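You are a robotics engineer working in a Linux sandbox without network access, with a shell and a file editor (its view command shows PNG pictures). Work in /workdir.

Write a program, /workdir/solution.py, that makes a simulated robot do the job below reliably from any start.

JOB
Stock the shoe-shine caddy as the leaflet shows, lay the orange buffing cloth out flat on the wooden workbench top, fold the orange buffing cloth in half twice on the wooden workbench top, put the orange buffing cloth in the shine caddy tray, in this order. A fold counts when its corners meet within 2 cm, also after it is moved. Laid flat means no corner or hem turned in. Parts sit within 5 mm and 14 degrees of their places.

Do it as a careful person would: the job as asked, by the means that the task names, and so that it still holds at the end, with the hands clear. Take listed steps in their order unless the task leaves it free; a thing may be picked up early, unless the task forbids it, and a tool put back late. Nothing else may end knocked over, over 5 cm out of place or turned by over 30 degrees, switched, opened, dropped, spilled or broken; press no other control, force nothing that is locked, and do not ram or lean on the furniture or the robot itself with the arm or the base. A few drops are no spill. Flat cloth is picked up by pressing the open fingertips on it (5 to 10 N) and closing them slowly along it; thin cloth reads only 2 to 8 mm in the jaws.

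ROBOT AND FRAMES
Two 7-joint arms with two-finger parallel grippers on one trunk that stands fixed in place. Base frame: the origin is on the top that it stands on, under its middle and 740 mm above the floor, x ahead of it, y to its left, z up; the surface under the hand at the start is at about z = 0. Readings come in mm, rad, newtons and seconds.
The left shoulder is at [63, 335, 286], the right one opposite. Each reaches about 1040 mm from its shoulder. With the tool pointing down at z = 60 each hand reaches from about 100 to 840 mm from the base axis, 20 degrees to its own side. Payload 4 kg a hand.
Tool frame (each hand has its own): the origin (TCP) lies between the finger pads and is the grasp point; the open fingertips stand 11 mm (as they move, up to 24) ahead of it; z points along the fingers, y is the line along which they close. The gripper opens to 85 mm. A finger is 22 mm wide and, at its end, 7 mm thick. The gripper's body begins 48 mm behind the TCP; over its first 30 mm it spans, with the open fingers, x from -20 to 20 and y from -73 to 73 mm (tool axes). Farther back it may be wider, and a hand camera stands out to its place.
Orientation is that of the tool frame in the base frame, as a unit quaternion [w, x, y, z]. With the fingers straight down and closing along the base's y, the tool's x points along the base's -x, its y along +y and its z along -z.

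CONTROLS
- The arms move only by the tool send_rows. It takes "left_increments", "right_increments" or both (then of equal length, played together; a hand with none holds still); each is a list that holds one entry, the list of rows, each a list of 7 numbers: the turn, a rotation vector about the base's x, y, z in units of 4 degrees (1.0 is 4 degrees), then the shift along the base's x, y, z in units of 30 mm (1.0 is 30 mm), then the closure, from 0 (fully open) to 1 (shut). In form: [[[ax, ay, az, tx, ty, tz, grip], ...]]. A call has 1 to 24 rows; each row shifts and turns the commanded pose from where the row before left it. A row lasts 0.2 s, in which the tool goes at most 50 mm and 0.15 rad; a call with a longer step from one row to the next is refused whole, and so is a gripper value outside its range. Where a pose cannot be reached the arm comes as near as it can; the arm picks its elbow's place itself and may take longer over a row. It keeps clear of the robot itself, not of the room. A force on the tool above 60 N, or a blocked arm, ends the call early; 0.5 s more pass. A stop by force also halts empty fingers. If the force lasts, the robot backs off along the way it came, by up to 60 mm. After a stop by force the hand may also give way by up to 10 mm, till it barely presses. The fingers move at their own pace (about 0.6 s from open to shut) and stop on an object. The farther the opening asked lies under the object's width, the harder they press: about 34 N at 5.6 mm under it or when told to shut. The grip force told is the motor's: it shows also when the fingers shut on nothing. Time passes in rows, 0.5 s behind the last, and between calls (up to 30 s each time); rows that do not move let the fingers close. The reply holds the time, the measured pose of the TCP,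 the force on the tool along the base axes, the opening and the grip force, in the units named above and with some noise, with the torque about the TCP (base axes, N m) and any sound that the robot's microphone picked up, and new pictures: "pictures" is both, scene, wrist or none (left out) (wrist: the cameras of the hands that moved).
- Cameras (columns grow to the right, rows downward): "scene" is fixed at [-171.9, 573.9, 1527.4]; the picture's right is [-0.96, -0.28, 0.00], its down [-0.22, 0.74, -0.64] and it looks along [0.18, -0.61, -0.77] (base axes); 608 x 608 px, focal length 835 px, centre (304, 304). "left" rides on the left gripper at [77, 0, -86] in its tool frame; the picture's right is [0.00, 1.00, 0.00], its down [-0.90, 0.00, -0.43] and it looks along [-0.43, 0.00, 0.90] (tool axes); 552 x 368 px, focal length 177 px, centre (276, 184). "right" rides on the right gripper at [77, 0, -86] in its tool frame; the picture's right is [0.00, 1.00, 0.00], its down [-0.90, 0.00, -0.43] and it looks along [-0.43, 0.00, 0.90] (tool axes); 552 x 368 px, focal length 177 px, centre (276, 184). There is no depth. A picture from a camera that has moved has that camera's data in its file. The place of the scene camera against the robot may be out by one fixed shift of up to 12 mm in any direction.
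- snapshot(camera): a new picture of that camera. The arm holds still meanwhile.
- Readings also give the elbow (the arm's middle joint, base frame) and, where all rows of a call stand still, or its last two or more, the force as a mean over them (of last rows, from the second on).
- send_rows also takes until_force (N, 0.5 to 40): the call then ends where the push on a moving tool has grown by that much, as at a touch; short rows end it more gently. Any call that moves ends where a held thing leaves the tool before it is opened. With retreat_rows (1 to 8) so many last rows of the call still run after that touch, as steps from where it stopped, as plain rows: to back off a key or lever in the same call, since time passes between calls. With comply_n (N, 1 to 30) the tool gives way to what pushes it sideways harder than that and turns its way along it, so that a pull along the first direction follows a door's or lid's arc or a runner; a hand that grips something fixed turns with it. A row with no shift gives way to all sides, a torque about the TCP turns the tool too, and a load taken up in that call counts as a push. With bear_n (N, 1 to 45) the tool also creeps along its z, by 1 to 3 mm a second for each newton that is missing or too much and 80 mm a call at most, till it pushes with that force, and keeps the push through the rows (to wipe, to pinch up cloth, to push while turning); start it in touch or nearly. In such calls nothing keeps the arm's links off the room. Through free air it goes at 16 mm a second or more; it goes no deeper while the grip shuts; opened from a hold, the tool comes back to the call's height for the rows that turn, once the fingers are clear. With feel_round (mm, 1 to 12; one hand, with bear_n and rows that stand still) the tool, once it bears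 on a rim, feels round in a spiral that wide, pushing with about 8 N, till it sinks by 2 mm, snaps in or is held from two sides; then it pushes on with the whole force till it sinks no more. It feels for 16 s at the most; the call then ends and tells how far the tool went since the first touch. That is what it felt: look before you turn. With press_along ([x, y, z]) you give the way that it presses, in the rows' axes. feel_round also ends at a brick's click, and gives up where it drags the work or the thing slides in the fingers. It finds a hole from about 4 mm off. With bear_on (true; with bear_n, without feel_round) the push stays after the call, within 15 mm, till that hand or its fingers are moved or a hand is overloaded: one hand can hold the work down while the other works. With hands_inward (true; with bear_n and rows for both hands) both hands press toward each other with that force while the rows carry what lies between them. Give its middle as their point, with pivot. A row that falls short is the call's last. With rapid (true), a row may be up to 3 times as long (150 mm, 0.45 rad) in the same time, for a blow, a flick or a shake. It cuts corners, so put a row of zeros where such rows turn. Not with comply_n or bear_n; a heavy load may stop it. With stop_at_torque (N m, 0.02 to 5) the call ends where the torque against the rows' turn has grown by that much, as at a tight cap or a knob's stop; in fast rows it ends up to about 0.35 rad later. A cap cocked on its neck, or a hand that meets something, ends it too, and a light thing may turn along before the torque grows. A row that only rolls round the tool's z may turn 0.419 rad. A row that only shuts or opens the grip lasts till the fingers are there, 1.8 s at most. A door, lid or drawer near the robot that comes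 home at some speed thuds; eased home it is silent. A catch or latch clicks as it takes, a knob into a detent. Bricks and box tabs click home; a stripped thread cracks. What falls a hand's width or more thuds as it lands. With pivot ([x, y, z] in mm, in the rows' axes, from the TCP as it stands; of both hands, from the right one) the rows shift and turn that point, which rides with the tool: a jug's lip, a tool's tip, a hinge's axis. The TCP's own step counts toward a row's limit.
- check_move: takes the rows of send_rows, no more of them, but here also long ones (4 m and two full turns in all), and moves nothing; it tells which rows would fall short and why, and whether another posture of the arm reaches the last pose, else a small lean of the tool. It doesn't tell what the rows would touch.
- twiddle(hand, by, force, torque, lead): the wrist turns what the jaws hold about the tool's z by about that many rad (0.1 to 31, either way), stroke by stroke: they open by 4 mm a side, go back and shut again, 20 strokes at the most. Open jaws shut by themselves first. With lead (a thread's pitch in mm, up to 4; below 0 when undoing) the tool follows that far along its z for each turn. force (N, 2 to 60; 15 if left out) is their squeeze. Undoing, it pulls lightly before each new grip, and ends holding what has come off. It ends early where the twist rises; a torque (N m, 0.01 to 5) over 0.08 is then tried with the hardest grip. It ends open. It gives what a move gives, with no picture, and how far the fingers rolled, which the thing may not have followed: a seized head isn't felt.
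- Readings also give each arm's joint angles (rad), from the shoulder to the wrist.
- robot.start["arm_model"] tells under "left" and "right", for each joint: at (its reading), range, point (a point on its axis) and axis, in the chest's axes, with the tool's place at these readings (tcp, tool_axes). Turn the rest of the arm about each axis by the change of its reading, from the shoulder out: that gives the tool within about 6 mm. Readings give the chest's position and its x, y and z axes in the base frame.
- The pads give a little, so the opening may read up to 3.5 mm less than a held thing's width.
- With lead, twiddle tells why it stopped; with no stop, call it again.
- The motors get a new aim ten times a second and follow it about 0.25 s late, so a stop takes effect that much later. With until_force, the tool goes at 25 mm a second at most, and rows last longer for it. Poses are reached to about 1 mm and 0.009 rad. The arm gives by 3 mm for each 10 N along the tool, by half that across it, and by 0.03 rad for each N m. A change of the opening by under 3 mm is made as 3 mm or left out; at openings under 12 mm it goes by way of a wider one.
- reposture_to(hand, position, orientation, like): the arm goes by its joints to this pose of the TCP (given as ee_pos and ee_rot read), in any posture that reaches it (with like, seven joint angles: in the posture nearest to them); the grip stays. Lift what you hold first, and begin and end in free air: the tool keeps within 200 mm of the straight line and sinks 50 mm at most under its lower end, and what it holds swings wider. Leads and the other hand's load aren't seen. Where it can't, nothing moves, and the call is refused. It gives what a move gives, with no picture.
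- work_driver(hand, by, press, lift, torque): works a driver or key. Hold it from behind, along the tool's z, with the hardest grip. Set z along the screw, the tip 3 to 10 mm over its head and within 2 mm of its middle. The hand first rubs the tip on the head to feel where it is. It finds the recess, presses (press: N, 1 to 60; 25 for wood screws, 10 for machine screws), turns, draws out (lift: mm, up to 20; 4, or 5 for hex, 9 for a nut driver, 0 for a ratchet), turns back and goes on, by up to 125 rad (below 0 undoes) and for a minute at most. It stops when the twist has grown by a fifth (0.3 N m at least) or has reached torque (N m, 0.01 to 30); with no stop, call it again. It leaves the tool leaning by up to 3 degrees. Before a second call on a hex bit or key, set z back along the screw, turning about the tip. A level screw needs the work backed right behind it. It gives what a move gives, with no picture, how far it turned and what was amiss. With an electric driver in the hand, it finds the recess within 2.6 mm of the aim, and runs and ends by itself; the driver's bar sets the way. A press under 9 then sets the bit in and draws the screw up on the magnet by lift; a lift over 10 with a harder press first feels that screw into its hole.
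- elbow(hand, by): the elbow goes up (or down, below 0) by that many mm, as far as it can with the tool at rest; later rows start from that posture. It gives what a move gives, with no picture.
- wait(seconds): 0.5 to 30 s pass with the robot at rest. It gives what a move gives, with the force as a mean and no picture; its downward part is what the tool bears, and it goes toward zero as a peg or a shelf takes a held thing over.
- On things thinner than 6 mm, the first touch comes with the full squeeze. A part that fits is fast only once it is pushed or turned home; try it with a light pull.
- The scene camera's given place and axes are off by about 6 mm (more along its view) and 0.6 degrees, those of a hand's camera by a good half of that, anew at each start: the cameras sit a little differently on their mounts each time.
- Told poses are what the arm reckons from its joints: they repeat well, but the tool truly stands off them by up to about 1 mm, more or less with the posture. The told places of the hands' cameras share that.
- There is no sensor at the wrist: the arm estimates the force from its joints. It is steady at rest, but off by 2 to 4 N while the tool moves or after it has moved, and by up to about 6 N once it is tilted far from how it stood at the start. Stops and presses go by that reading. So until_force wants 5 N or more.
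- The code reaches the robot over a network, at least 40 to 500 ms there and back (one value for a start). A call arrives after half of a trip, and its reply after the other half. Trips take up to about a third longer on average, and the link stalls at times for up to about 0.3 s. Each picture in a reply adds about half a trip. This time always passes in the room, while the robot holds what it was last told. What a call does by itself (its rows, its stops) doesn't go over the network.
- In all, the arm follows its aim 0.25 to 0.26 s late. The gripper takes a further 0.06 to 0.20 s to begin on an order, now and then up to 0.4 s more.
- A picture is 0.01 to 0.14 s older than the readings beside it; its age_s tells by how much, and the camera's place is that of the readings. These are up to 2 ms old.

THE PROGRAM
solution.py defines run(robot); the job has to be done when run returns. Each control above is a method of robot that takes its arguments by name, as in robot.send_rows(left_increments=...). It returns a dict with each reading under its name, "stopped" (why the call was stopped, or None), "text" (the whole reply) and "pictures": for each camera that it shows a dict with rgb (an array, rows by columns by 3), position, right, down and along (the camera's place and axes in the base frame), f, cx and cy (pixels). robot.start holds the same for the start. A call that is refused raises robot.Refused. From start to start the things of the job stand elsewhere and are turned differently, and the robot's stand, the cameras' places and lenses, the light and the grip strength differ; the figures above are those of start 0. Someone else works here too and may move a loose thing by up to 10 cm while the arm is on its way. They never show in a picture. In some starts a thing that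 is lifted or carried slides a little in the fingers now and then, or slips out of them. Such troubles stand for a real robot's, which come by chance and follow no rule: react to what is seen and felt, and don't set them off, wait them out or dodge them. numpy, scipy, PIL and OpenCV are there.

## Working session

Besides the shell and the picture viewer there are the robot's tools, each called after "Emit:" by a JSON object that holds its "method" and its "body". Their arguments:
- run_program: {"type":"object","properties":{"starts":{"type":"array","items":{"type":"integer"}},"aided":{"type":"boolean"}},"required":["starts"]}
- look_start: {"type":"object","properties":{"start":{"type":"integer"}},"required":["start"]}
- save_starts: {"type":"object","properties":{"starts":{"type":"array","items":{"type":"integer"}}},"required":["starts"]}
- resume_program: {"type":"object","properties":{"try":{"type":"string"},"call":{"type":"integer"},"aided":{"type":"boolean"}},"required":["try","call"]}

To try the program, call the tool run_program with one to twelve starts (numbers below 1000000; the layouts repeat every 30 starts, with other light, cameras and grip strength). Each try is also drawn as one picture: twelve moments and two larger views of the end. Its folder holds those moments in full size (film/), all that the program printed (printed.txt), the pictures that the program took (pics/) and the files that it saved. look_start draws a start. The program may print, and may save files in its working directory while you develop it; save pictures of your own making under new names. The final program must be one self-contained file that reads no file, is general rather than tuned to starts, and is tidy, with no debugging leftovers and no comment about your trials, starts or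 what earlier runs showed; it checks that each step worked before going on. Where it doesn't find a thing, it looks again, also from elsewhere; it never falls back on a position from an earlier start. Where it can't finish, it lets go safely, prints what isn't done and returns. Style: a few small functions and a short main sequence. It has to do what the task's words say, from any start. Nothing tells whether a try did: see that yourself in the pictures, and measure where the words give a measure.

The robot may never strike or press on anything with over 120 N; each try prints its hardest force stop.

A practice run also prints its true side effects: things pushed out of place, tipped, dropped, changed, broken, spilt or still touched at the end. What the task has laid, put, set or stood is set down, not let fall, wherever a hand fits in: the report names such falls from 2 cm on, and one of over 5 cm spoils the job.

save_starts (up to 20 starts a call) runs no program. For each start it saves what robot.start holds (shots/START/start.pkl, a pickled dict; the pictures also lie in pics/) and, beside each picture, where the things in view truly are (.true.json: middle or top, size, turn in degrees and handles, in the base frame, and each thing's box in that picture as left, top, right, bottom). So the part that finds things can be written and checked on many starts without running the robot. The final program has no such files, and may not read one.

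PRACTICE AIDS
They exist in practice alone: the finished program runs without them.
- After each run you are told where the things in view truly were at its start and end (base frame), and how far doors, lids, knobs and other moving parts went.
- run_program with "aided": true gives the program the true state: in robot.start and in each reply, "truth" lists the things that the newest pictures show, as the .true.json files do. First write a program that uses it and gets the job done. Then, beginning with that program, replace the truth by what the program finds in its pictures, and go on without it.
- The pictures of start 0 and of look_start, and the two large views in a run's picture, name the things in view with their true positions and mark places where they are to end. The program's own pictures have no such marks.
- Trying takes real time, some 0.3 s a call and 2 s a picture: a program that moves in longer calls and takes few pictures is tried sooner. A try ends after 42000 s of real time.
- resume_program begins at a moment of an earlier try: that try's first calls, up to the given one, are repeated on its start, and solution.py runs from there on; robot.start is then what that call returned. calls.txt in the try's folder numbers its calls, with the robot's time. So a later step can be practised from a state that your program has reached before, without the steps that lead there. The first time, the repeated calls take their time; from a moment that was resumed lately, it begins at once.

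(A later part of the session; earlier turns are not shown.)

```bash
cd /workdir; cat dev/p0_head.py dev/p1_view.py dev/p2_arm.py
```

```text
"""Stocks the shoe-shine caddy, then lays the buffing cloth flat, folds it twice and puts it in the tray.

Lengths are in mm and angles in rad, in the robot's base frame unless a name says otherwise.
"""
from contextlib import suppress
from itertools import combinations, permutations, product, takewhile

import cv2
import numpy as np
from scipy import ndimage
from scipy.spatial.transform import Rotation

UP = np.array([0.0, 0.0, 1.0])
EDGE_STRENGTH = 0.5
OPEN = 85.0
UPPER_ARM, FOREARM, HAND = 421.0, 314.0, 310.0


# ---------------------------------------------------------------- geometry and pictures

def unit(v):
    v = np.asarray(v, float)
    return v / np.maximum(np.linalg.norm(v, axis=-1, keepdims=True), 1e-9)


def dot(a, b):
    return (a * b).sum(-1)


def arccos(value):
    return np.arccos(np.clip(value, -1, 1))


def wrapped(angle):
    return (angle + np.pi) % (2 * np.pi) - np.pi


def times(lengths, vectors):
    return np.asarray(lengths, float)[..., None] * vectors


def turn(rotvec):
    shape = np.shape(rotvec)
    return Rotation.from_rotvec(np.reshape(rotvec, (-1, 3))).as_matrix().reshape(shape + (3,))


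def between(a, b):
    """The turn from axes a to axes b, as a rotation vector."""
    return Rotation.from_matrix(b @ a.T).as_rotvec()


def heading(angle):
    return np.stack([np.cos(angle), np.sin(angle), np.zeros(np.shape(angle))], -1)


def bearing(v):
    return np.arctan2(v[..., 1], v[..., 0])


def at_height(point, z):
    return np.array([point[0], point[1], z], float)


class Frame:
    """A place on the bench: an origin and a turn about the vertical."""

    def __init__(self, x, y, yaw):
        self.origin, self.yaw, self.axes = np.array([x, y, 0.0]), yaw, turn(UP * yaw)

    def world(self, local):
        return np.asarray(local, float) @ self.axes.T + self.origin

    def local(self, world):
        return (np.asarray(world, float) - self.origin) @ self.axes


class View:
    """A hand camera's picture. The mount is the camera's shift and turn against its told place."""

    def __init__(self, picture, pos, rot, gap, mount):
        self.picture, self.pos, self.rot, self.gap, self.f = picture, pos, rot, gap, picture['f']
        self.middle = np.array([picture['cx'], picture['cy']]) - 0.5
        self.remount(mount)
        self.tones, self.edges = tones(picture['rgb']), edge_image(picture['rgb'])
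        self.lines = cv2.GaussianBlur(cv2.morphologyEx(self.edges[..., 1], cv2.MORPH_TOPHAT, np.ones((7, 7))), (0, 0), 0.5)
        self.free = np.zeros(self.tones.shape[:2], np.float32)
        self.free[3:int(self.project(pos + rot @ [23, 0, -48])[1]), 3:-3] = 1
        finger = [(x * half, gap / 2 + y, z) for x in (-1, 1) for half, ys, z in
                  ((12, (-1, 9), tip_ahead(gap) + 1), (14, (-2, 18), tip_ahead(gap) - 36), (20, (-15, 40), -50)) for y in ys]
        for side in (-1, 1):
            corners = self.project(pos + np.multiply(finger, [1, side, 1]) @ rot.T)
            cv2.fillConvexPoly(self.free, cv2.convexHull(corners.round().astype(np.int32)), 0)

    def remount(self, mount):
        told = np.array([self.picture[name] for name in ('right', 'down', 'along')], float)
        self.axes, self.eye = turn(mount[3:]) @ told, self.picture['position'] + mount[:3] @ told

    def project(self, points):
        d = (np.asarray(points, float) - self.eye) @ self.axes.T
        return self.middle + self.f * d[..., :2] / np.maximum(d[..., 2:], 1.0)

    def at(self, image, points):
        return sample(image, self.project(points))

    def sees(self, points):
        return self.at(self.free, points) > 0.9

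    def drawn(self, edges, shown=True):
        """The pixels of edge points and of their neighbours along the edge, and which of them can be seen."""
        return self.project(np.stack([edges[:, 0], edges[:, 0] + edges[:, 1]], 1)), self.sees(edges[:, 0]) & shown


def sample(image, pixels):
    """The image's values at the pixels (any array of column, row pairs); zero outside it."""
    flat = np.asarray(pixels, np.float32).reshape(-1, 2)
    padded = np.resize(flat, (len(flat) // 1024 + 1, 1024, 2))
    values = cv2.remap(image, padded, None, cv2.INTER_LINEAR)
    return values.reshape(-1, *image.shape[2:])[:len(flat)].reshape(pixels.shape[:-1] + image.shape[2:])


def line(a, b, count):
    """Points along a straight edge, each with its direction."""
    a, b = np.array(a, float), np.array(b, float)
    share = (np.arange(count)[:, None] + 0.5) / count
    return np.stack([a + share * (b - a), np.tile(unit(b - a), (count, 1))], 1)


def circle(centre, radius, count):
    """Points round a level circle, each with its direction."""
    angle = np.arange(count) * 2 * np.pi / count
    out = np.stack([np.cos(angle), np.sin(angle), 0 * angle], 1)
    return np.stack([centre + radius * out, np.cross(UP, out)], 1)


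def placed(edges, axes, origin):
    moved = edges @ axes.T
    moved[:, 0] += origin
    return moved


def nearest_edges(image, pixels, normals, reach):
    """How far along each normal the clearest edge lies (in a grey image: the clearest line), and how strong it is."""
    steps = np.arange(-reach - 1, reach + 1.01, 0.5)
    along = normals[:, ::-1] * [1, -1]
    lines = pixels[:, None] + steps[:, None] * normals[:, None]
    profile = sum(sample(image, lines + side * along[:, None]) for side in (-1, 0, 1)) / 3
    slope = profile[:, 1:-1] if image.ndim == 2 else np.linalg.norm(profile[:, 2:] - profile[:, :-2], axis=-1)
    peak = (slope[:, 1:-1] >= slope[:, :-2]) & (slope[:, 1:-1] >= slope[:, 2:])
    merit = slope[:, 1:-1] * peak * np.exp(-0.7 * (steps[2:-2] / reach) ** 2)
    rows, best = np.arange(len(pixels)), merit.argmax(1) + 1
    before, top, after = slope[rows, best - 1], slope[rows, best], slope[rows, best + 1]
    shift = np.clip(0.25 * (before - after) / np.minimum(before - 2 * top + after, -1e-6), -0.5, 0.5)
    return steps[best + 1] + shift, top * (merit.max(1) > 0)


def fit_edges(outline, guess, spread, images, reaches):
    """Moves a model till its outline lies on the edges in the images.

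    outline(x) gives the model as drawn in each image. Returns x and the share of the outline that is borne out.
    """
    guess, spread = np.array(guess, float), np.array(spread, float)
    x = guess.copy()
    for reach in reaches:
        drawn = outline(x)
        normals = [unit(ends[:, 1] - ends[:, 0])[:, ::-1] * [1, -1] for ends, _ in drawn]
        found = [nearest_edges(image, ends[:, 0], normal, reach)
                 for image, (ends, _), normal in zip(images, drawn, normals)]
        offset, strength = np.concatenate(found, axis=1)
        seen, normals = np.concatenate([seen for _, seen in drawn]), np.concatenate(normals)

        def across(state):
            return (np.concatenate([ends[:, 0] for ends, _ in outline(state)]) * normals).sum(1)

        now = across(x)
        slopes = np.stack([(across(x + 0.01 * step) - now) / 0.01 for step in np.diag(spread)], 1)
        trust, step = seen * np.clip(strength / EDGE_STRENGTH, 0, 1) ** 2, np.zeros(len(x))
        for _ in range(5):
            weight = trust / (1 + ((offset - slopes @ step) / (0.25 * reach)) ** 2)
            step = np.linalg.solve(slopes.T @ (slopes * weight[:, None]) + 4 * np.eye(len(x)),
                                   slopes.T @ (weight * offset) - 4 * (x - guess) / spread)
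        x = x + step * spread
    agreed = trust * np.exp(-(offset - slopes @ step) ** 2)
    return x, agreed.sum() / max(seen.sum(), 1)


def edge_image(rgb):
    """A smoothed picture in which edges in the shade count nearly as much as those in the light."""
    return cv2.GaussianBlur(np.sqrt(rgb.astype(np.float32) + 10), (0, 0), 0.6)



def tones(rgb):
    """How red, how yellow, how light and how rosy each pixel is."""
    red, green, blue = cv2.split(np.log(cv2.GaussianBlur(rgb.astype(np.float32), (0, 0), 0.6) + 6))
    return np.dstack([red - green, green - blue, red, red - 1.6 * green + 0.6 * blue])


# ---------------------------------------------------------------- arms

HOVER = 310.0
RESTS = {'left': (60, 15, 430, 0.6), 'right': (290, -480, 390, 2.5)}
LEANS = np.r_[[0 * UP], 0.22 * heading(np.arange(6) * np.pi / 3), 0.46 * heading((np.arange(8) + 0.5) * np.pi / 4)]


class Unfinished(Exception):
    """A step of the job could not be done."""


def require(done, otherwise):
    if not done:
        raise Unfinished(otherwise)


def pointing(yaw, pitch=0.0):
    """Tool axes with the fingers down and the camera behind them as seen along yaw.

    A pitch above zero swings the fingers away from the camera's side.
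    """
    return turn(times(yaw, UP)) @ turn(times(pitch, [0, -1, 0])) @ np.diag([-1.0, 1.0, -1.0])


def tip_ahead(gap):
    """How far the fingertips stand ahead of the TCP."""
    return 24 - 13 * (gap / OPEN) ** 2.4


def hand_balls(gap):
    """Balls (x, y, z, radius in the tool frame) that fill the hand."""
    finger = [(x, 3.5, z, 3.7) for x in (-7.5, 7.5) for z in (-3.7, -15)]
    finger += [(0, 7, -33, 12), (0, 13, -50, 15), (0, 11, -73, 20)]
    fingers = [(x, side * (gap / 2 + y), tip_ahead(gap) + z, r) for x, y, z, r in finger for side in (-1, 1)]
    fingers += [(0, side * y, z, 9) for y, z in ((55 + 0.08 * gap, -63 - 0.28 * gap), (41 + 0.28 * gap, -45 - 0.22 * gap)) for side in (-1, 1)]
    body = [(0, 0, -88, 40), (0, 0, -130, 43), (0, 0, -190, 48), (0, 0, -250, 48), (0, 0, -HAND, 56), (50, 0, -105, 18),
            (86, 0, -102, 26), (52, 26, -165, 27), (52, -26, -165, 27), (-48, 0, -118, 20)]
    return np.array(fingers + body, float)


class Hand:
    """One arm, with its latest readings. Methods that take a pose also take arrays of poses."""

    def __init__(self, robot, side):
        model = robot.start['arm_model'][side]
        self.robot, self.side, self.sense = robot, side, model['axis'][0][2]
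        self.shoulder = robot.start['chest position'] + at_height(model['point'][0], 0)
        self.mount, self.rest = np.zeros(6), (np.array(RESTS[side][:3], float), pointing(RESTS[side][3]))
        self.read(robot.start)
        self.opening = OPEN

    def read(self, reply):
        self.pos = np.array(reply[self.side + '_ee_pos'], float)
        self.rot = Rotation.from_quat(np.roll(reply[self.side + '_ee_rot'], -1)).as_matrix()
        self.gap, self.force = reply[self.side + '_finger_gap'], np.array(reply[self.side + '_contact_force'], float)
        self.joints = reply[self.side + '_joint angles']

    def raise_elbow(self):
        """Brings an elbow that has strayed to the side back to the top."""
        if abs(self.joints[2]) > 0.22:
            with suppress(self.robot.Refused):
                self.read(self.robot.elbow(hand=self.side, by=60))

    def look(self):
        return View(self.robot.snapshot(camera=self.side)['pictures'][self.side], self.pos, self.rot, self.gap, self.mount)

    def posture(self, pos, rot):
        """The elbow, the joint angles and the room left to the arm's limits, with the elbow at its highest."""
        out = pos - HAND * rot[..., 2] - self.shoulder
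        span, azimuth = np.linalg.norm(out, axis=-1), bearing(out)
        shoulder = arccos(out[..., 2] / span) - arccos((UPPER_ARM ** 2 + span ** 2 - FOREARM ** 2) / (2 * UPPER_ARM * span))
        upper = times(np.sin(shoulder), heading(azimuth)) + times(np.cos(shoulder), UP)
        fore, across = unit(out - UPPER_ARM * upper), heading(azimuth + np.pi / 2)
        hinge = np.cross(fore, rot[..., 2])
        swivel = np.arctan2(dot(hinge, np.cross(across, fore)), dot(hinge, across))
        bend, twist = arccos(dot(fore, rot[..., 2])), np.arctan2(dot(hinge, rot[..., 0]), -dot(hinge, rot[..., 1]))
        inward, sideways = bend * np.cos(swivel), bend * np.sin(swivel)
        sideways = np.sign(sideways) * np.maximum(abs(sideways) - 0.3, 0)  # the elbow takes up a small sideways bend
        flip = np.where(-inward > abs(sideways), -1, 1)
        roll = np.arctan2(flip * sideways, flip * inward)
        twist = wrapped(twist + swivel - roll)
        angles = np.min([2.04 - bend, 3.05 - abs(twist), shoulder + 0.45], axis=0)
        joints = [azimuth, shoulder, 0 * span, arccos(dot(upper, fore)), roll, flip * bend, twist]
        return self.shoulder + UPPER_ARM * upper, np.stack(joints, -1), np.min([span - 243, 730 - span, 150 * angles], axis=0)

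    def balls(self, pos, rot, gap):
        """The centres and the radii of balls that fill the hand and the arm."""
        hand, elbow, wrist = hand_balls(gap), self.posture(pos, rot)[0], pos - HAND * rot[..., 2]
        arm = [wrist + k / 4 * (elbow - wrist) for k in (1, 2, 3, 4)] + [elbow + k / 5 * (self.shoulder - elbow) for k in (1, 2, 3)]
        centres = hand[:, :3] @ np.swapaxes(rot, -1, -2) + pos[..., None, :]
        return np.concatenate([centres, np.stack(arm, -2)], -2), np.r_[hand[:, 3], [56] * len(arm)]

    def room(self, pos, rot, gap, solids):
        """The least room that a pose leaves, to the arm's limits or to the solids."""
        return np.minimum(self.posture(pos, rot)[2], clearance(*self.balls(pos, rot, gap), solids))

    def eased(self, point, rot, solids, ahead=0.0, gap=OPEN):
        """The pose that puts the place so far ahead of the TCP on the point, leant to gain room; and that room."""
        rots = turn(LEANS) @ rot[..., None, :, :]
        room = self.room(point[..., None, :] - ahead * rots[..., 2], rots, gap, solids)
        best = (np.minimum(room, 25) - 20 * np.linalg.norm(LEANS, axis=1)).argmax(-1)[..., None]
        rot = np.take_along_axis(rots, best[..., None, None], -3)[..., 0, :, :]
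        return point - ahead * rot[..., 2], rot, np.take_along_axis(room, best, -1)[..., 0]

    def at_rest(self):
        return Solid(self.rest[0] + 180 * UP, [85, 0, 205])

    def way(self, start, goal, shares):
        """Poses on the straight way; the turn about the vertical goes the way round that the wrist can follow."""
        ends = []
        for pos, rot in (start, goal):
            lean = unit(np.cross(-UP, rot[:, 2])) * arccos(-rot[2, 2])
            about = np.pi + self.posture(pos, rot)[1][[0, 6]].sum()
            ends.append(np.r_[pos, lean, about + wrapped(bearing(-turn(-lean) @ rot[:, 0]) - about)])
        states = ends[0] + np.outer(shares, ends[1] - ends[0])
        return list(zip(states[:, :3], turn(states[:, 3:6]) @ pointing(states[:, 6])))


def rows_for(paths, openings):
    return {hand.side + '_increments': [[
        [*np.degrees(between(a[1], b[1])) / 4, *(b[0] - a[0]) / 30, float(np.clip(1 - opening / OPEN, 0, 1))]
        for a, b, opening in zip([(hand.pos, hand.rot)] + path, path, openings[hand])]] for hand, path in paths.items()}


def send(paths, openings, **options):
    """Plays one pose and one opening a row. Returns False if the hands did not get to the end."""
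    hands = list(paths)
    for first in range(0, len(paths[hands[0]]), 24):
        part, opening = ({hand: rows[hand][first:first + 24] for hand in hands} for rows in (paths, openings))
        reply = hands[0].robot.send_rows(**rows_for(part, opening), **options)
        for hand in hands:
            hand.read(reply)
            hand.opening = opening[hand][-1]
        if reply['stopped'] or any(np.linalg.norm(hand.pos - part[hand][-1][0]) > 12
                                   or np.linalg.norm(between(hand.rot, part[hand][-1][1])) > 0.09 for hand in hands):
            return False
    return True


def paths_through(goals, step, angle):
    paths = {hand: [(hand.pos, hand.rot)] for hand in goals[0]}
    for goal in goals:
        rows = 1
        for hand, path in paths.items():
            fine = hand.way(path[-1], goal[hand], np.linspace(0, 1, 11))
            rows = max(rows, np.linalg.norm(fine[-1][0] - fine[0][0]) / step,
                       10 * max(np.linalg.norm(between(a[1], b[1])) for a, b in zip(fine, fine[1:])) / angle)
        for hand, path in paths.items():
            path += hand.way(path[-1], goal[hand], np.linspace(0, 1, int(np.ceil(rows)) + 1)[1:])
    return {hand: path[1:] for hand, path in paths.items()}


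def move(*goals, step=42, angle=0.125, **options):
    """Takes the hands through the goals, each a dict of hand to pose. Returns whether they got there."""
    paths = paths_through(goals, step, angle)
    return send(paths, {hand: [hand.opening] * len(path) for hand, path in paths.items()}, **options)


def can_move(*goals):
    paths = paths_through(goals, 1000, 1.5)
    robot = next(iter(paths)).robot
    try:
        reply = robot.check_move(**rows_for(paths, {hand: [hand.opening] * len(path) for hand, path in paths.items()}))
    except robot.Refused:
        return False
    return 'would fall short' not in reply['text']


def grip(hands, opening, rows=1, **options):
    """Brings the fingers to an opening."""
    return send({hand: [(hand.pos, hand.rot)] * rows for hand in hands},
                {hand: np.linspace(hand.opening, opening, rows + 1)[1:] for hand in hands}, **options)


def shift(hands, by, **options):
    return move({hand: (hand.pos + by, hand.rot) for hand in hands}, **options)


def rise(hands, solids):
    low = [hand for hand in hands if hand.pos[2] < HOVER - 10]
    return not low or move({hand: hand.eased(at_height(hand.pos, HOVER), hand.rot, solids, gap=hand.opening)[:2] for hand in low})


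def swing(hand, pos, rot):
    """Goes to a pose high over the bench and takes up the posture with the elbow at its highest."""
    like = hand.posture(pos, rot)[1] * np.where(np.arange(7) % 2, 1, hand.sense)
    try:
        hand.read(hand.robot.reposture_to(hand=hand.side, position=pos.tolist(), like=like.tolist(),
                                          orientation=np.roll(Rotation.from_matrix(rot).as_quat(), 1).tolist()))
    except hand.robot.Refused:
        return can_move({hand: (pos, rot)}) and move({hand: (pos, rot)})
    return np.linalg.norm(hand.pos - pos) < 6


def stand_by(hand):
    """Takes a hand out of the way, to its own side."""
    return np.linalg.norm(hand.pos - hand.rest[0]) < 20 or swing(hand, *hand.rest)


def poses_along(hand, poses):
    """The places and the axes of the tool at short steps along a way."""
    steps = [step for a, b in zip(poses, poses[1:]) for step in hand.way(a, b, np.linspace(0, 1, 13))]
    return tuple(np.array(values) for values in zip(*steps))


def travel(hand, pose, solids, high=False):
    """Takes a hand to a pose, over whatever stands between. By the high way the arm also takes up its best posture."""
    for up in () if high else (0, 60, 130):
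        way = [(at_height(pos, max(hand.pos[2], pose[0][2]) + up), rot) for pos, rot in ((hand.pos, hand.rot), pose)]
        goals = [{hand: step} for step in way + [pose]]
        if hand.room(*poses_along(hand, way), hand.opening, solids).min() > 12 and can_move(*goals):
            return move(*goals)
    over = [hand.eased(at_height(pos, max(pos[2], HOVER)), rot, solids)[:2] for pos, rot in ((hand.pos, hand.rot), pose)]
    return move({hand: over[0]}) and swing(hand, *over[1]) and move({hand: pose})


def look_from(hand, point, yaw, solids, high=False):
    """Takes a picture from the point, or from as much higher as it takes to have room."""
    hand.opening = OPEN
    for up in (0, 40, 80, 140, 220):
        pos, rot, room = hand.eased(point + UP * up, pointing(yaw), solids)
        if room > 4 and travel(hand, (pos, rot), solids, high):
            break
    return hand.look()


class Solid:
    """A box, or a cylinder about its own z whose half sizes are (radius, 0, half its length)."""

    def __init__(self, centre, half, axes=np.eye(3)):
        self.centre, self.half, self.axes = np.array(centre, float), np.array(half, float), axes

    def distance(self, points):
        x, y, z = np.abs(np.tensordot(self.axes, points - self.centre, (0, -1)))
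        x, y = (np.hypot(x, y), 0 * y - 1e3) if self.half[1] == 0 else (x, y)
        x, y, z = x - self.half[0], y - self.half[1], z - self.half[2]
        outside = np.sqrt(np.maximum(x, 0) ** 2 + np.maximum(y, 0) ** 2 + np.maximum(z, 0) ** 2)
        return outside + np.minimum(np.maximum(np.maximum(x, y), z), 0)


def clearance(centres, radii, solids):
    return np.min([(solid.distance(centres) - radii).min(-1) for solid in solids], axis=0)


def apart(a, b):
    """The room between two arms, each given by its balls."""
    (centres_a, radii_a), (centres_b, radii_b) = ((centres[..., radii > 10, :], radii[radii > 10]) for centres, radii in (a, b))
    distance = np.linalg.norm(centres_a[..., None, :] - centres_b[..., None, :, :], axis=-1)
    return (distance - radii_a[:, None] - radii_b).min((-1, -2))


def robot_solids(hands):
    """The mast between the arms, and the arms' pedestals."""
    mast = [Solid([0, 0, 48], [50, 0, 48]), Solid([-18, 0, 106], [88, 30, 16]),
            Solid([-106, 0, 500], [20, 0, 410], turn([0, -0.265, 0]))]
    return mast + [Solid(at_height(hand.shoulder, 170), [48, 0, 170]) for hand in hands]
```

```bash
cd /workdir; cat dev/p3_find.py
```

```text
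# ---------------------------------------------------------------- the bench, the caddy and the leaflet

ANY = (-9, 9)
COLOURS = {  # ranges of the four tones, counted from those of the bench's wood
    'wood': [(-0.07, 0.08), (-0.1, 0.13), ANY, ANY],
    'brown': [(-0.08, 0.22), ANY, ANY, (0.08, 9)],
    'orange': [(0.14, 9), (-0.17, 9), ANY, ANY],
    'red': [(0.28, 9), (-9, -0.1), ANY, ANY],
    'black': [(-9, -0.04), ANY, (-9, -0.45), ANY],
    'grey': [(-9, -0.13), (-9, -0.18), ANY, ANY],
    'white': [(-0.3, -0.11), (-0.45, -0.21), (-0.3, 9), ANY],
    'blue': [(-9, -0.3), (-9, -0.45), (-9, -0.35), ANY],
}
WELLS = np.array([[-74, -110.4, 18.7], [-10.5, -110.4, 18.7], [44, -110.4, 18.7], [87, -110.4, 18.7]])
WELL_RADII, BLOCK_TOP, RIM = (27.9, 27.9, 18.9, 10.9), 28.0, 44.0
CADDY = [((-112, 112), (-146, -70), BLOCK_TOP), ((-112, 112), (-74.7, -67.7), RIM), ((-112, 112), (139, 146), RIM),
         ((-112, -105), (-74, 146), RIM), ((105, 112), (-74, 146), RIM)]
TRAY = np.array([0, 36, 18.0])
LEAFLET = np.array([[-210, -96, 0], [210, -96, 0], [210, 57, 265], [-210, 57, 265]])


class Plan:
    """The bench seen from above, as a grid."""

    def __init__(self, cell, corner, size):
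        self.cell, self.corner = cell, np.array(corner[:2], float)
        rows, columns = np.mgrid[:int(size[1] / cell), :int(size[0] / cell)]
        self.points = self.place(np.stack([columns, rows], -1))

    def place(self, pixels):
        xy = self.corner + np.asarray(pixels, float) * self.cell
        return np.concatenate([xy, np.full_like(xy[..., :1], 3.0)], -1)

    def at(self, grid, points):
        return sample(grid.astype(np.float32, copy=False), (points[..., :2] - self.corner) / self.cell)


PLAN = Plan(2.0, (-150, -1150), (1120, 1650))


def wood_tone(views):
    pixels = np.concatenate([view.tones[view.free > 0] for view in views])
    red, yellow = pixels[:, 0], pixels[:, 1]
    return np.median(pixels[(red > 0.1) & (red < 0.4) & (yellow > 0.28) & (yellow > 1.35 * red)], axis=0)


def coloured(view, wood, *names):
    """For each pixel, from 0 to 1, how well it has one of these colours."""
    tone, ranges = view.tones - wood, np.array([COLOURS[name] for name in names], np.float32)
    inside = np.max([np.minimum(tone - bounds[:, 0], bounds[:, 1] - tone).min(-1) for bounds in ranges], axis=0)
    return np.clip(0.5 + inside / 0.06, 0, 1) * view.free


def pooled(views, images, points, least=1):
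    """The images' mean value at each point, over the views that see it."""
    return sum(view.at(image, points) for view, image in zip(views, images)) / np.maximum(
        sum(view.at(view.free, points) for view in views), least)


def largest_patch(mask):
    labels, count = ndimage.label(mask)
    return labels == 1 + np.bincount(labels.ravel())[1:].argmax() if count else mask


def caddy_edges():
    rims = [circle(at_height(well, BLOCK_TOP), radius, int(radius) + 10) for well, radius in zip(WELLS, WELL_RADII)]
    walls = [line([-105, -146, BLOCK_TOP], [105, -146, BLOCK_TOP], 20), line([-100, 146, RIM], [100, 146, RIM], 12)]
    walls += [line([-100, v, RIM], [100, v, RIM], 16) for v in (-74.7, -67.7)]
    walls += [line([u, -62, RIM], [u, 135, RIM], 14) for u in (-112, -105, 105, 112)]
    walls += [line([u, -140, BLOCK_TOP], [u, -80, BLOCK_TOP], 8) for u in (-112, 112)]
    return np.concatenate(rims + walls + [circle(well, 19.8, 30) for well in WELLS[:2]])


def leaflet_edges():
    return np.concatenate([line(LEAFLET[k - 1], LEAFLET[k], 30) for k in range(4)])


def finger_edges(view):
    y, z = view.gap / 2, tip_ahead(view.gap)
    ends = [((11, y + 1, z), (11, y + 6, z), 8), ((9, y, z), (-9, y, z), 12), ((-11, y, z - 2), (-11, y, z - 33), 20),
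            ((11, y + 7, z - 1), (11, y + 7, z - 6), 5)]
    edges = [line(np.multiply(a, [1, side, 1]), np.multiply(b, [1, side, 1]), count) for a, b, count in ends for side in (-1, 1)]
    return placed(np.concatenate(edges), view.rot, view.pos)


def fit_frame(frame, edges, views, spread, reaches, shown=lambda view, points: True):
    """Shifts and turns a thing on the bench till its edges fit the views."""
    def outline(x):
        moved = Frame(*x)
        return [view.drawn(placed(edges, moved.axes, moved.origin), mask) for view, mask in zip(views, masks)]

    masks = [shown(view, frame.world(edges[:, 0])) for view in views]
    x, quality = fit_edges(outline, [*frame.origin[:2], frame.yaw], [spread, spread, spread / 150],
                           [view.edges for view in views], reaches)
    return Frame(*x), quality


def find_caddy(views, wood):
    brown = pooled(views, [coloured(view, wood, 'brown') for view in views], PLAN.points + UP * 30)
    patch = largest_patch(cv2.blur((cv2.blur(brown, (9, 9)) > 0.5).astype(np.float32), (25, 25)) > 0.55)
    if not 0.6 < patch.sum() * PLAN.cell ** 2 / (224 * 292) < 1.5:
        return None
    a, b, c, _ = cv2.boxPoints(cv2.minAreaRect(PLAN.points[patch][:, :2].astype(np.float32)))
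    yaw = bearing(min(a - b, c - b, key=np.linalg.norm))
    caddy, quality = max((fit_frame(Frame(*(a + c) / 2, yaw + flip), caddy_edges(), views, 10, (6, 5, 4, 3, 2, 2))
                          for flip in (0, np.pi)), key=lambda fit: fit[1])
    return caddy if quality > 0.25 else None


def find_leaflet(views, wood, facing):
    """Seeks the leaflet by its white margin, and fits its outline."""
    whites, yaws = [coloured(view, wood, 'white') for view in views], facing + np.radians(np.arange(-50, 51, 2.5))
    foot = PLAN.points[::3, ::3][abs(cv2.blur(pooled(views, whites, PLAN.points), (7, 7)) - 0.5)[::3, ::3] < 0.3]
    if len(foot) == 0:
        return None
    along, scores = np.linspace(-190, 190, 7), 0
    rows = [(-0.04, along, -2), (0.025, along, 2), (0.975, along, 1), (1.04, along, -1)]
    rows += [(up, (-x, x), weight) for up in (0.08, 0.35, 0.62, 0.9) for x, weight in ((202, 1), (221, -1))]
    for up, xs, weight in rows:
        points = times(xs, [1, 0, 0]) + up * (LEAFLET[3] - LEAFLET[0])
        white = pooled(views, whites, PLAN.points + UP * points[0, 2])
        scores += weight * np.array([PLAN.at(white, foot[:, None] + points @ axes.T).mean(1) for axes in turn(times(yaws, UP))])
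    k, cell = np.unravel_index(scores.argmax(), scores.shape)
    rough = Frame(*(foot[cell] + 96 * heading(yaws[k] + np.pi / 2))[:2], yaws[k])
    return fit_frame(rough, leaflet_edges(), views, 10, (8, 8, 6, 6, 4, 3, 2, 2))[0] if scores.max() > 3 else None


def calibrate(views, caddy):
    """Finds the camera's true mount from the open fingers and from the caddy as seen from several sides."""
    first, edges = views[0], caddy_edges()
    fingers = finger_edges(first)
    lit = edge_image(np.max([view.picture['rgb'] for view in views], axis=0))

    def fingers_drawn(x):
        first.remount(np.r_[x, 0, 0, 0][:6])
        return [(first.drawn(fingers)[0], np.ones(len(fingers)))]

    def all_drawn(x):
        for view in views:
            view.remount(x[:6])
        moved = Frame(*x[6:])
        return [view.drawn(placed(edges, moved.axes, moved.origin)) for view in views] + fingers_drawn(x[:6])

    shifted = max((fit_edges(fingers_drawn, guess, [5, 5, 5], [lit], (6, 4, 3, 2, 2))
                   for guess in product((-4, 4), (-4, 4), (0,))), key=lambda fit: fit[1])[0]
    x, quality = fit_edges(all_drawn, [*shifted, 0, 0, 0, *caddy.origin[:2], caddy.yaw], [3, 3, 3, 0.008, 0.008, 0.008, 6, 6, 0.03],
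                           [view.edges for view in views] + [lit], (7, 5, 4, 3, 3, 2, 2, 1.5))
    all_drawn(x)
    return x[:6], Frame(*x[6:]), quality


def depth_in(cells):
    """How far each cell of the plan lies inside these cells; below zero outside them."""
    return (ndimage.distance_transform_edt(cells) - ndimage.distance_transform_edt(~cells)).astype(np.float32) * PLAN.cell


class Heap:
    """Something soft that lies on the bench, known by the cells that it covers. It narrows toward its top."""

    def __init__(self, cells):
        self.nearness = 999 + depth_in(cells)

    def distance(self, points):
        narrower = np.interp(points[..., 2], [35, 45, 150], [-18, 0, 60])
        return np.maximum(999 - PLAN.at(self.nearness, points) + narrower, points[..., 2] - 150)


def plate_of(leaflet):
    return Solid(leaflet.world(LEAFLET.mean(0)), [210, 3, 153], leaflet.axes @ turn([-np.pi / 6, 0, 0]))


def block(frame, u, v, top):
    return Solid(frame.world([np.mean(u), np.mean(v), 0]), [np.ptp(u) / 2, np.ptp(v) / 2, top], frame.axes)


class Bench:
    """What stands on the bench, as solids to keep clear of, and the middle of the room between the caddy and the shirt.

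    Its frame is that in which the caddy is first seen, with y toward the wall.
    """

    def __init__(self, hands, views, wood, caddy, leaflet):
        bare = np.max([view.at(coloured(view, wood, 'wood'), PLAN.points) for view in views], axis=0) > 0.6
        bare = largest_patch(ndimage.binary_opening(bare, iterations=4))
        blue = pooled(views, [coloured(view, wood, 'blue') for view in views], PLAN.points) > 0.3
        (start, near, _), (end, wall, _) = np.percentile(caddy.local(PLAN.points[bare]), [0.05, 99.95], axis=0)
        start = min(start, caddy.local(hands[0].shoulder)[0] - 45)
        self.wood, self.frame, self.caddy = wood, caddy, caddy
        self.top = block(caddy, (start, end), (near, wall), 9).distance(PLAN.points) < 0
        shirt = Heap(largest_patch(ndimage.binary_opening(blue & self.top & ~bare, iterations=3)))
        beyond = [((-2000, 2000), (wall, 2000)), ((min(end, 530) + 20, 2000), (-2000, 2000)),
                  ((-2000, 2000), (-2000, near - 480)), ((-2000, start - 45), (wall - 300, 2000))]
        board = block(caddy, (-120, 230), (-155, 155), 12)
        self.fixed = robot_solids(hands) + [shirt, board] + [block(caddy, u, v, 2000) for u, v in beyond]
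        strips = caddy.world([[(u, v, 50) for v in np.arange(wall - 470, wall - 100, 10)] for u in range(-120, -600, -5)])
        width = 5 * len(list(takewhile(lambda strip: shirt.distance(strip).min() > 0, strips)))
        self.middle = caddy.world([-120 - max(width, 360) / 2, wall - 290, 0])
        self.furnish(leaflet, [])
        self.find_brink(near)

    def find_brink(self, near):
        """Finds where the widest free way leads to the bench's front edge; the brink's x points off the bench."""
        ways = self.frame.world([[(u, v, 5) for v in np.arange(near, near + 400, 20)] for u in range(-150, -500, -4)])
        self.brink = Frame(*ways[clearance(ways, 0, self.fixed).argmax(), 0, :2], self.frame.yaw - np.pi / 2)
        self.top |= np.linalg.norm(PLAN.points - self.brink.origin, axis=-1) < 120

    def part(self, kind):
        return next((part for part in self.parts if part.kind is kind), None)

    def others(self, kind):
        return [part for part in self.parts if part.kind is not kind]

    def furnish(self, leaflet, parts):
        self.leaflet, self.parts = leaflet, parts
        self.steady = self.fixed + [block(self.caddy, *extent) for extent in CADDY]
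        self.standing = self.steady + [plate_of(leaflet)]
        self.solids = self.standing + [part.solid() for part in parts]


# ---------------------------------------------------------------- the parts

class Kind:
    """A part that is round about its axis.

    Its profile and the rings that show on it are (height, radius) pairs; so is its mark, a patch of these colours.
    A flat part is known by the light ring printed on its lid, a long one by its outline.
    """

    def __init__(self, name, well, profile, rings, mark, colours, grip):
        self.name, self.well, self.rings, self.mark, self.colours, self.grip = name, well, rings, mark, colours, grip
        self.heights, self.radii = np.array(profile, float).T
        self.length, self.width = self.heights[-1], 2 * self.radii.max()
        self.flat = self.length < self.width

    def radius(self, height):
        return np.interp(height, self.heights, self.radii, -1, -1)


TIN = [(0, 27), (24, 27)], [(24, 21.6)], (24, 25)
KINDS = [
    Kind('black tin', WELLS[0], *TIN, ('black', 'grey'), 17),
    Kind('tan tin', WELLS[1], *TIN, ('orange',), 17),
    Kind('bottle', WELLS[2], [(0, 18), (46, 18), (55, 12), (71, 12)], [(0, 18), (56, 12), (71, 12)], (65, 13), ('red',), 36),
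    Kind('dauber', WELLS[3], [(0, 10), (38, 8.3), (55, 9.5), (62, 14), (69, 14), (70, 12.5), (86, 13.5)], [(0, 10), (70, 13), (86, 13.3)],
         (80, 13), ('black',), 65),
]


class Part:
    """A part where it is: the middle of its foot, and its axis."""

    def __init__(self, kind, foot, axis):
        self.kind, self.foot, self.axis = kind, np.array(foot, float), unit(axis)
        across = unit(np.cross(UP if abs(self.axis[2]) < 0.8 else [0, 1, 0], self.axis))
        self.axes = np.array([across, np.cross(self.axis, across), self.axis]).T

    def at(self, height):
        return self.foot + times(height, self.axis)

    def placed(self, pos, rot):
        return Part(self.kind, pos + rot @ self.foot, rot @ self.axis)

    def solid(self):
        return Solid(self.at(self.kind.length / 2), [self.kind.width / 2, 0, self.kind.length / 2], self.axes)

    def hides(self, points, eye):
        steps = points[:, None] + np.array([1.5, 3, 6, 10, 15, 22, 30, 40, 55, 70])[:, None] * unit(eye - points)[:, None]
        x, y, height = np.moveaxis((steps - self.foot) @ self.axes, -1, 0)
        return (np.hypot(x, y) < self.kind.radius(height) - 0.3).any(1)

    def edges(self, eye):
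        """The rings and the two sides that make up the part's outline as seen from the eye."""
        kind, (x, y, _) = self.kind, (eye - self.foot) @ self.axes
        edges = [circle(UP * height, radius, 3 * int(radius)) for height, radius in kind.rings]
        heights = np.arange(2, kind.length - 1, 2.5)
        for side in () if kind.flat else (-1, 1):
            out = heading(np.arctan2(y, x) + side * arccos(kind.radius(heights) / np.hypot(x, y)))
            below, above = (times(kind.radius(heights + step), out) + times(heights + step, UP) for step in (-0.5, 0.5))
            edges.append(np.stack([(below + above) / 2, unit(above - below)], 1))
        return placed(np.concatenate(edges), self.axes, self.foot)


def in_caddy(caddy, points):
    return (abs(caddy.local(points)[..., :2]) < [112, 146]).all(-1)


def fit_part(part, views, caddy, spread, reaches, axes=np.eye(3)):
    """Shifts and turns a part, by about the spread along and about the axes, till it fits the views."""
    def moved(x, points, ways):
        rot = turn(axes @ x[3:])
        return (points - middle) @ rot.T + middle + axes @ x[:3], ways @ rot.T

    def outline(x):
        return [view.drawn(np.stack(moved(x, edges[:, 0], edges[:, 1]), 1), shown) for view, edges, shown in models]

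    for some in (reaches[:-2], reaches[-2:]):
        middle, models = part.at(part.kind.length / 2), []
        for view in views:
            edges = part.edges(view.eye)
            sunk = in_caddy(caddy, edges[:, 0]) & (edges[:, 0, 2] < BLOCK_TOP + 1)
            models.append((view, edges, ~part.hides(edges[:, 0], view.eye) & ~sunk))
        x, quality = fit_edges(outline, np.zeros(6), spread, [view.lines if part.kind.flat else view.edges for view in views], some)
        part = Part(part.kind, *moved(x, part.foot, part.axis))
    return part, quality


def marks_of(kind, views, bench, near):
    """The likeliest places of a part's mark: a round patch of its colour at the same place in all views.

    The wells, whose floors are coloured too, are searched only from near by.
    """
    middle, reach = (np.mean([view.pos for view in views], axis=0), 390) if near is None else (near, 150)
    plan, (height, radius) = Plan(3.0, np.subtract(middle, reach), (2 * reach, 2 * reach)), kind.mark
    images = [coloured(view, bench.wood, *kind.colours) for view in views]
    margin = bench.leaflet.world(leaflet_edges()[:, 0])
    for view, image in zip(views, images):
        ahead = margin[(margin - view.eye) @ view.axes[2] > 20]
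        if len(ahead):
            cv2.fillConvexPoly(image, cv2.convexHull(view.project(ahead).round().astype(np.int32)), 0)
    distance = np.hypot(*np.mgrid[-16:17, -16:17]) * plan.cell
    disc, ring = distance < radius, abs(distance - radius - 10) < 5
    kernel = (disc / disc.sum() - ring / ring.sum()).astype(np.float32)
    inside, levels = in_caddy(bench.caddy, plan.points), np.arange(18, height + 32, 6)
    open_to = (PLAN.at(bench.top, plan.points) > 0.5) & ~(inside & (bench.caddy.local(plan.points)[..., 1] < -65) & (near is None))
    open_to &= (abs(bench.leaflet.local(plan.points)[..., :2]) > [210, 96]).any(-1)
    scores = np.array([cv2.filter2D(pooled(views, images, plan.points + UP * (z - 3), 2), -1, kernel)
                       * open_to * ~(inside & (z < 36)) for z in levels])
    peaks = np.argwhere((scores == ndimage.maximum_filter(scores, (7, 9, 9))) & (scores > 0.15))
    peaks = sorted(peaks, key=lambda peak: -scores[tuple(peak)])[:5]
    return [(at_height(plan.points[row, column], levels[level]), scores[level, row, column]) for level, row, column in peaks]


def find_part(kind, views, bench, others, near=None):
    """Tries each likely mark with the part standing and lying, and keeps what fits best in outline and colour."""
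    height, found = kind.mark[0], []
    for mark, score in marks_of(kind, views, bench, near):
        if any(other.solid().distance(mark) < 6 for other in others):
            continue
        around = heading(np.arange(16) * np.pi / 8)
        axes = [UP, *(unit(UP + 0.35 * around[::3]) if kind.flat else around if mark[2] < 55 else [])]
        rough = [fit_part(Part(kind, mark - height * axis, axis), views, bench.caddy, [3, 3, 5, 0.1, 0.1, 0.1], (4, 4, 3, 2))
                 for axis in axes]
        for part, _ in sorted(rough, key=lambda fit: -fit[1])[:3]:
            part, quality = fit_part(part, views, bench.caddy, [4, 4, 5, 0.25, 0.25, 0.25], (4, 3, 2, 2, 1.5))
            if part.at([0, kind.length])[:, 2].min() > -6:
                found.append((quality * score ** 0.5, part))
    merit, part = max(found, key=lambda fit: fit[0], default=(0, None))
    return part if merit > (0.22 if near is None else 0.38) else None
```

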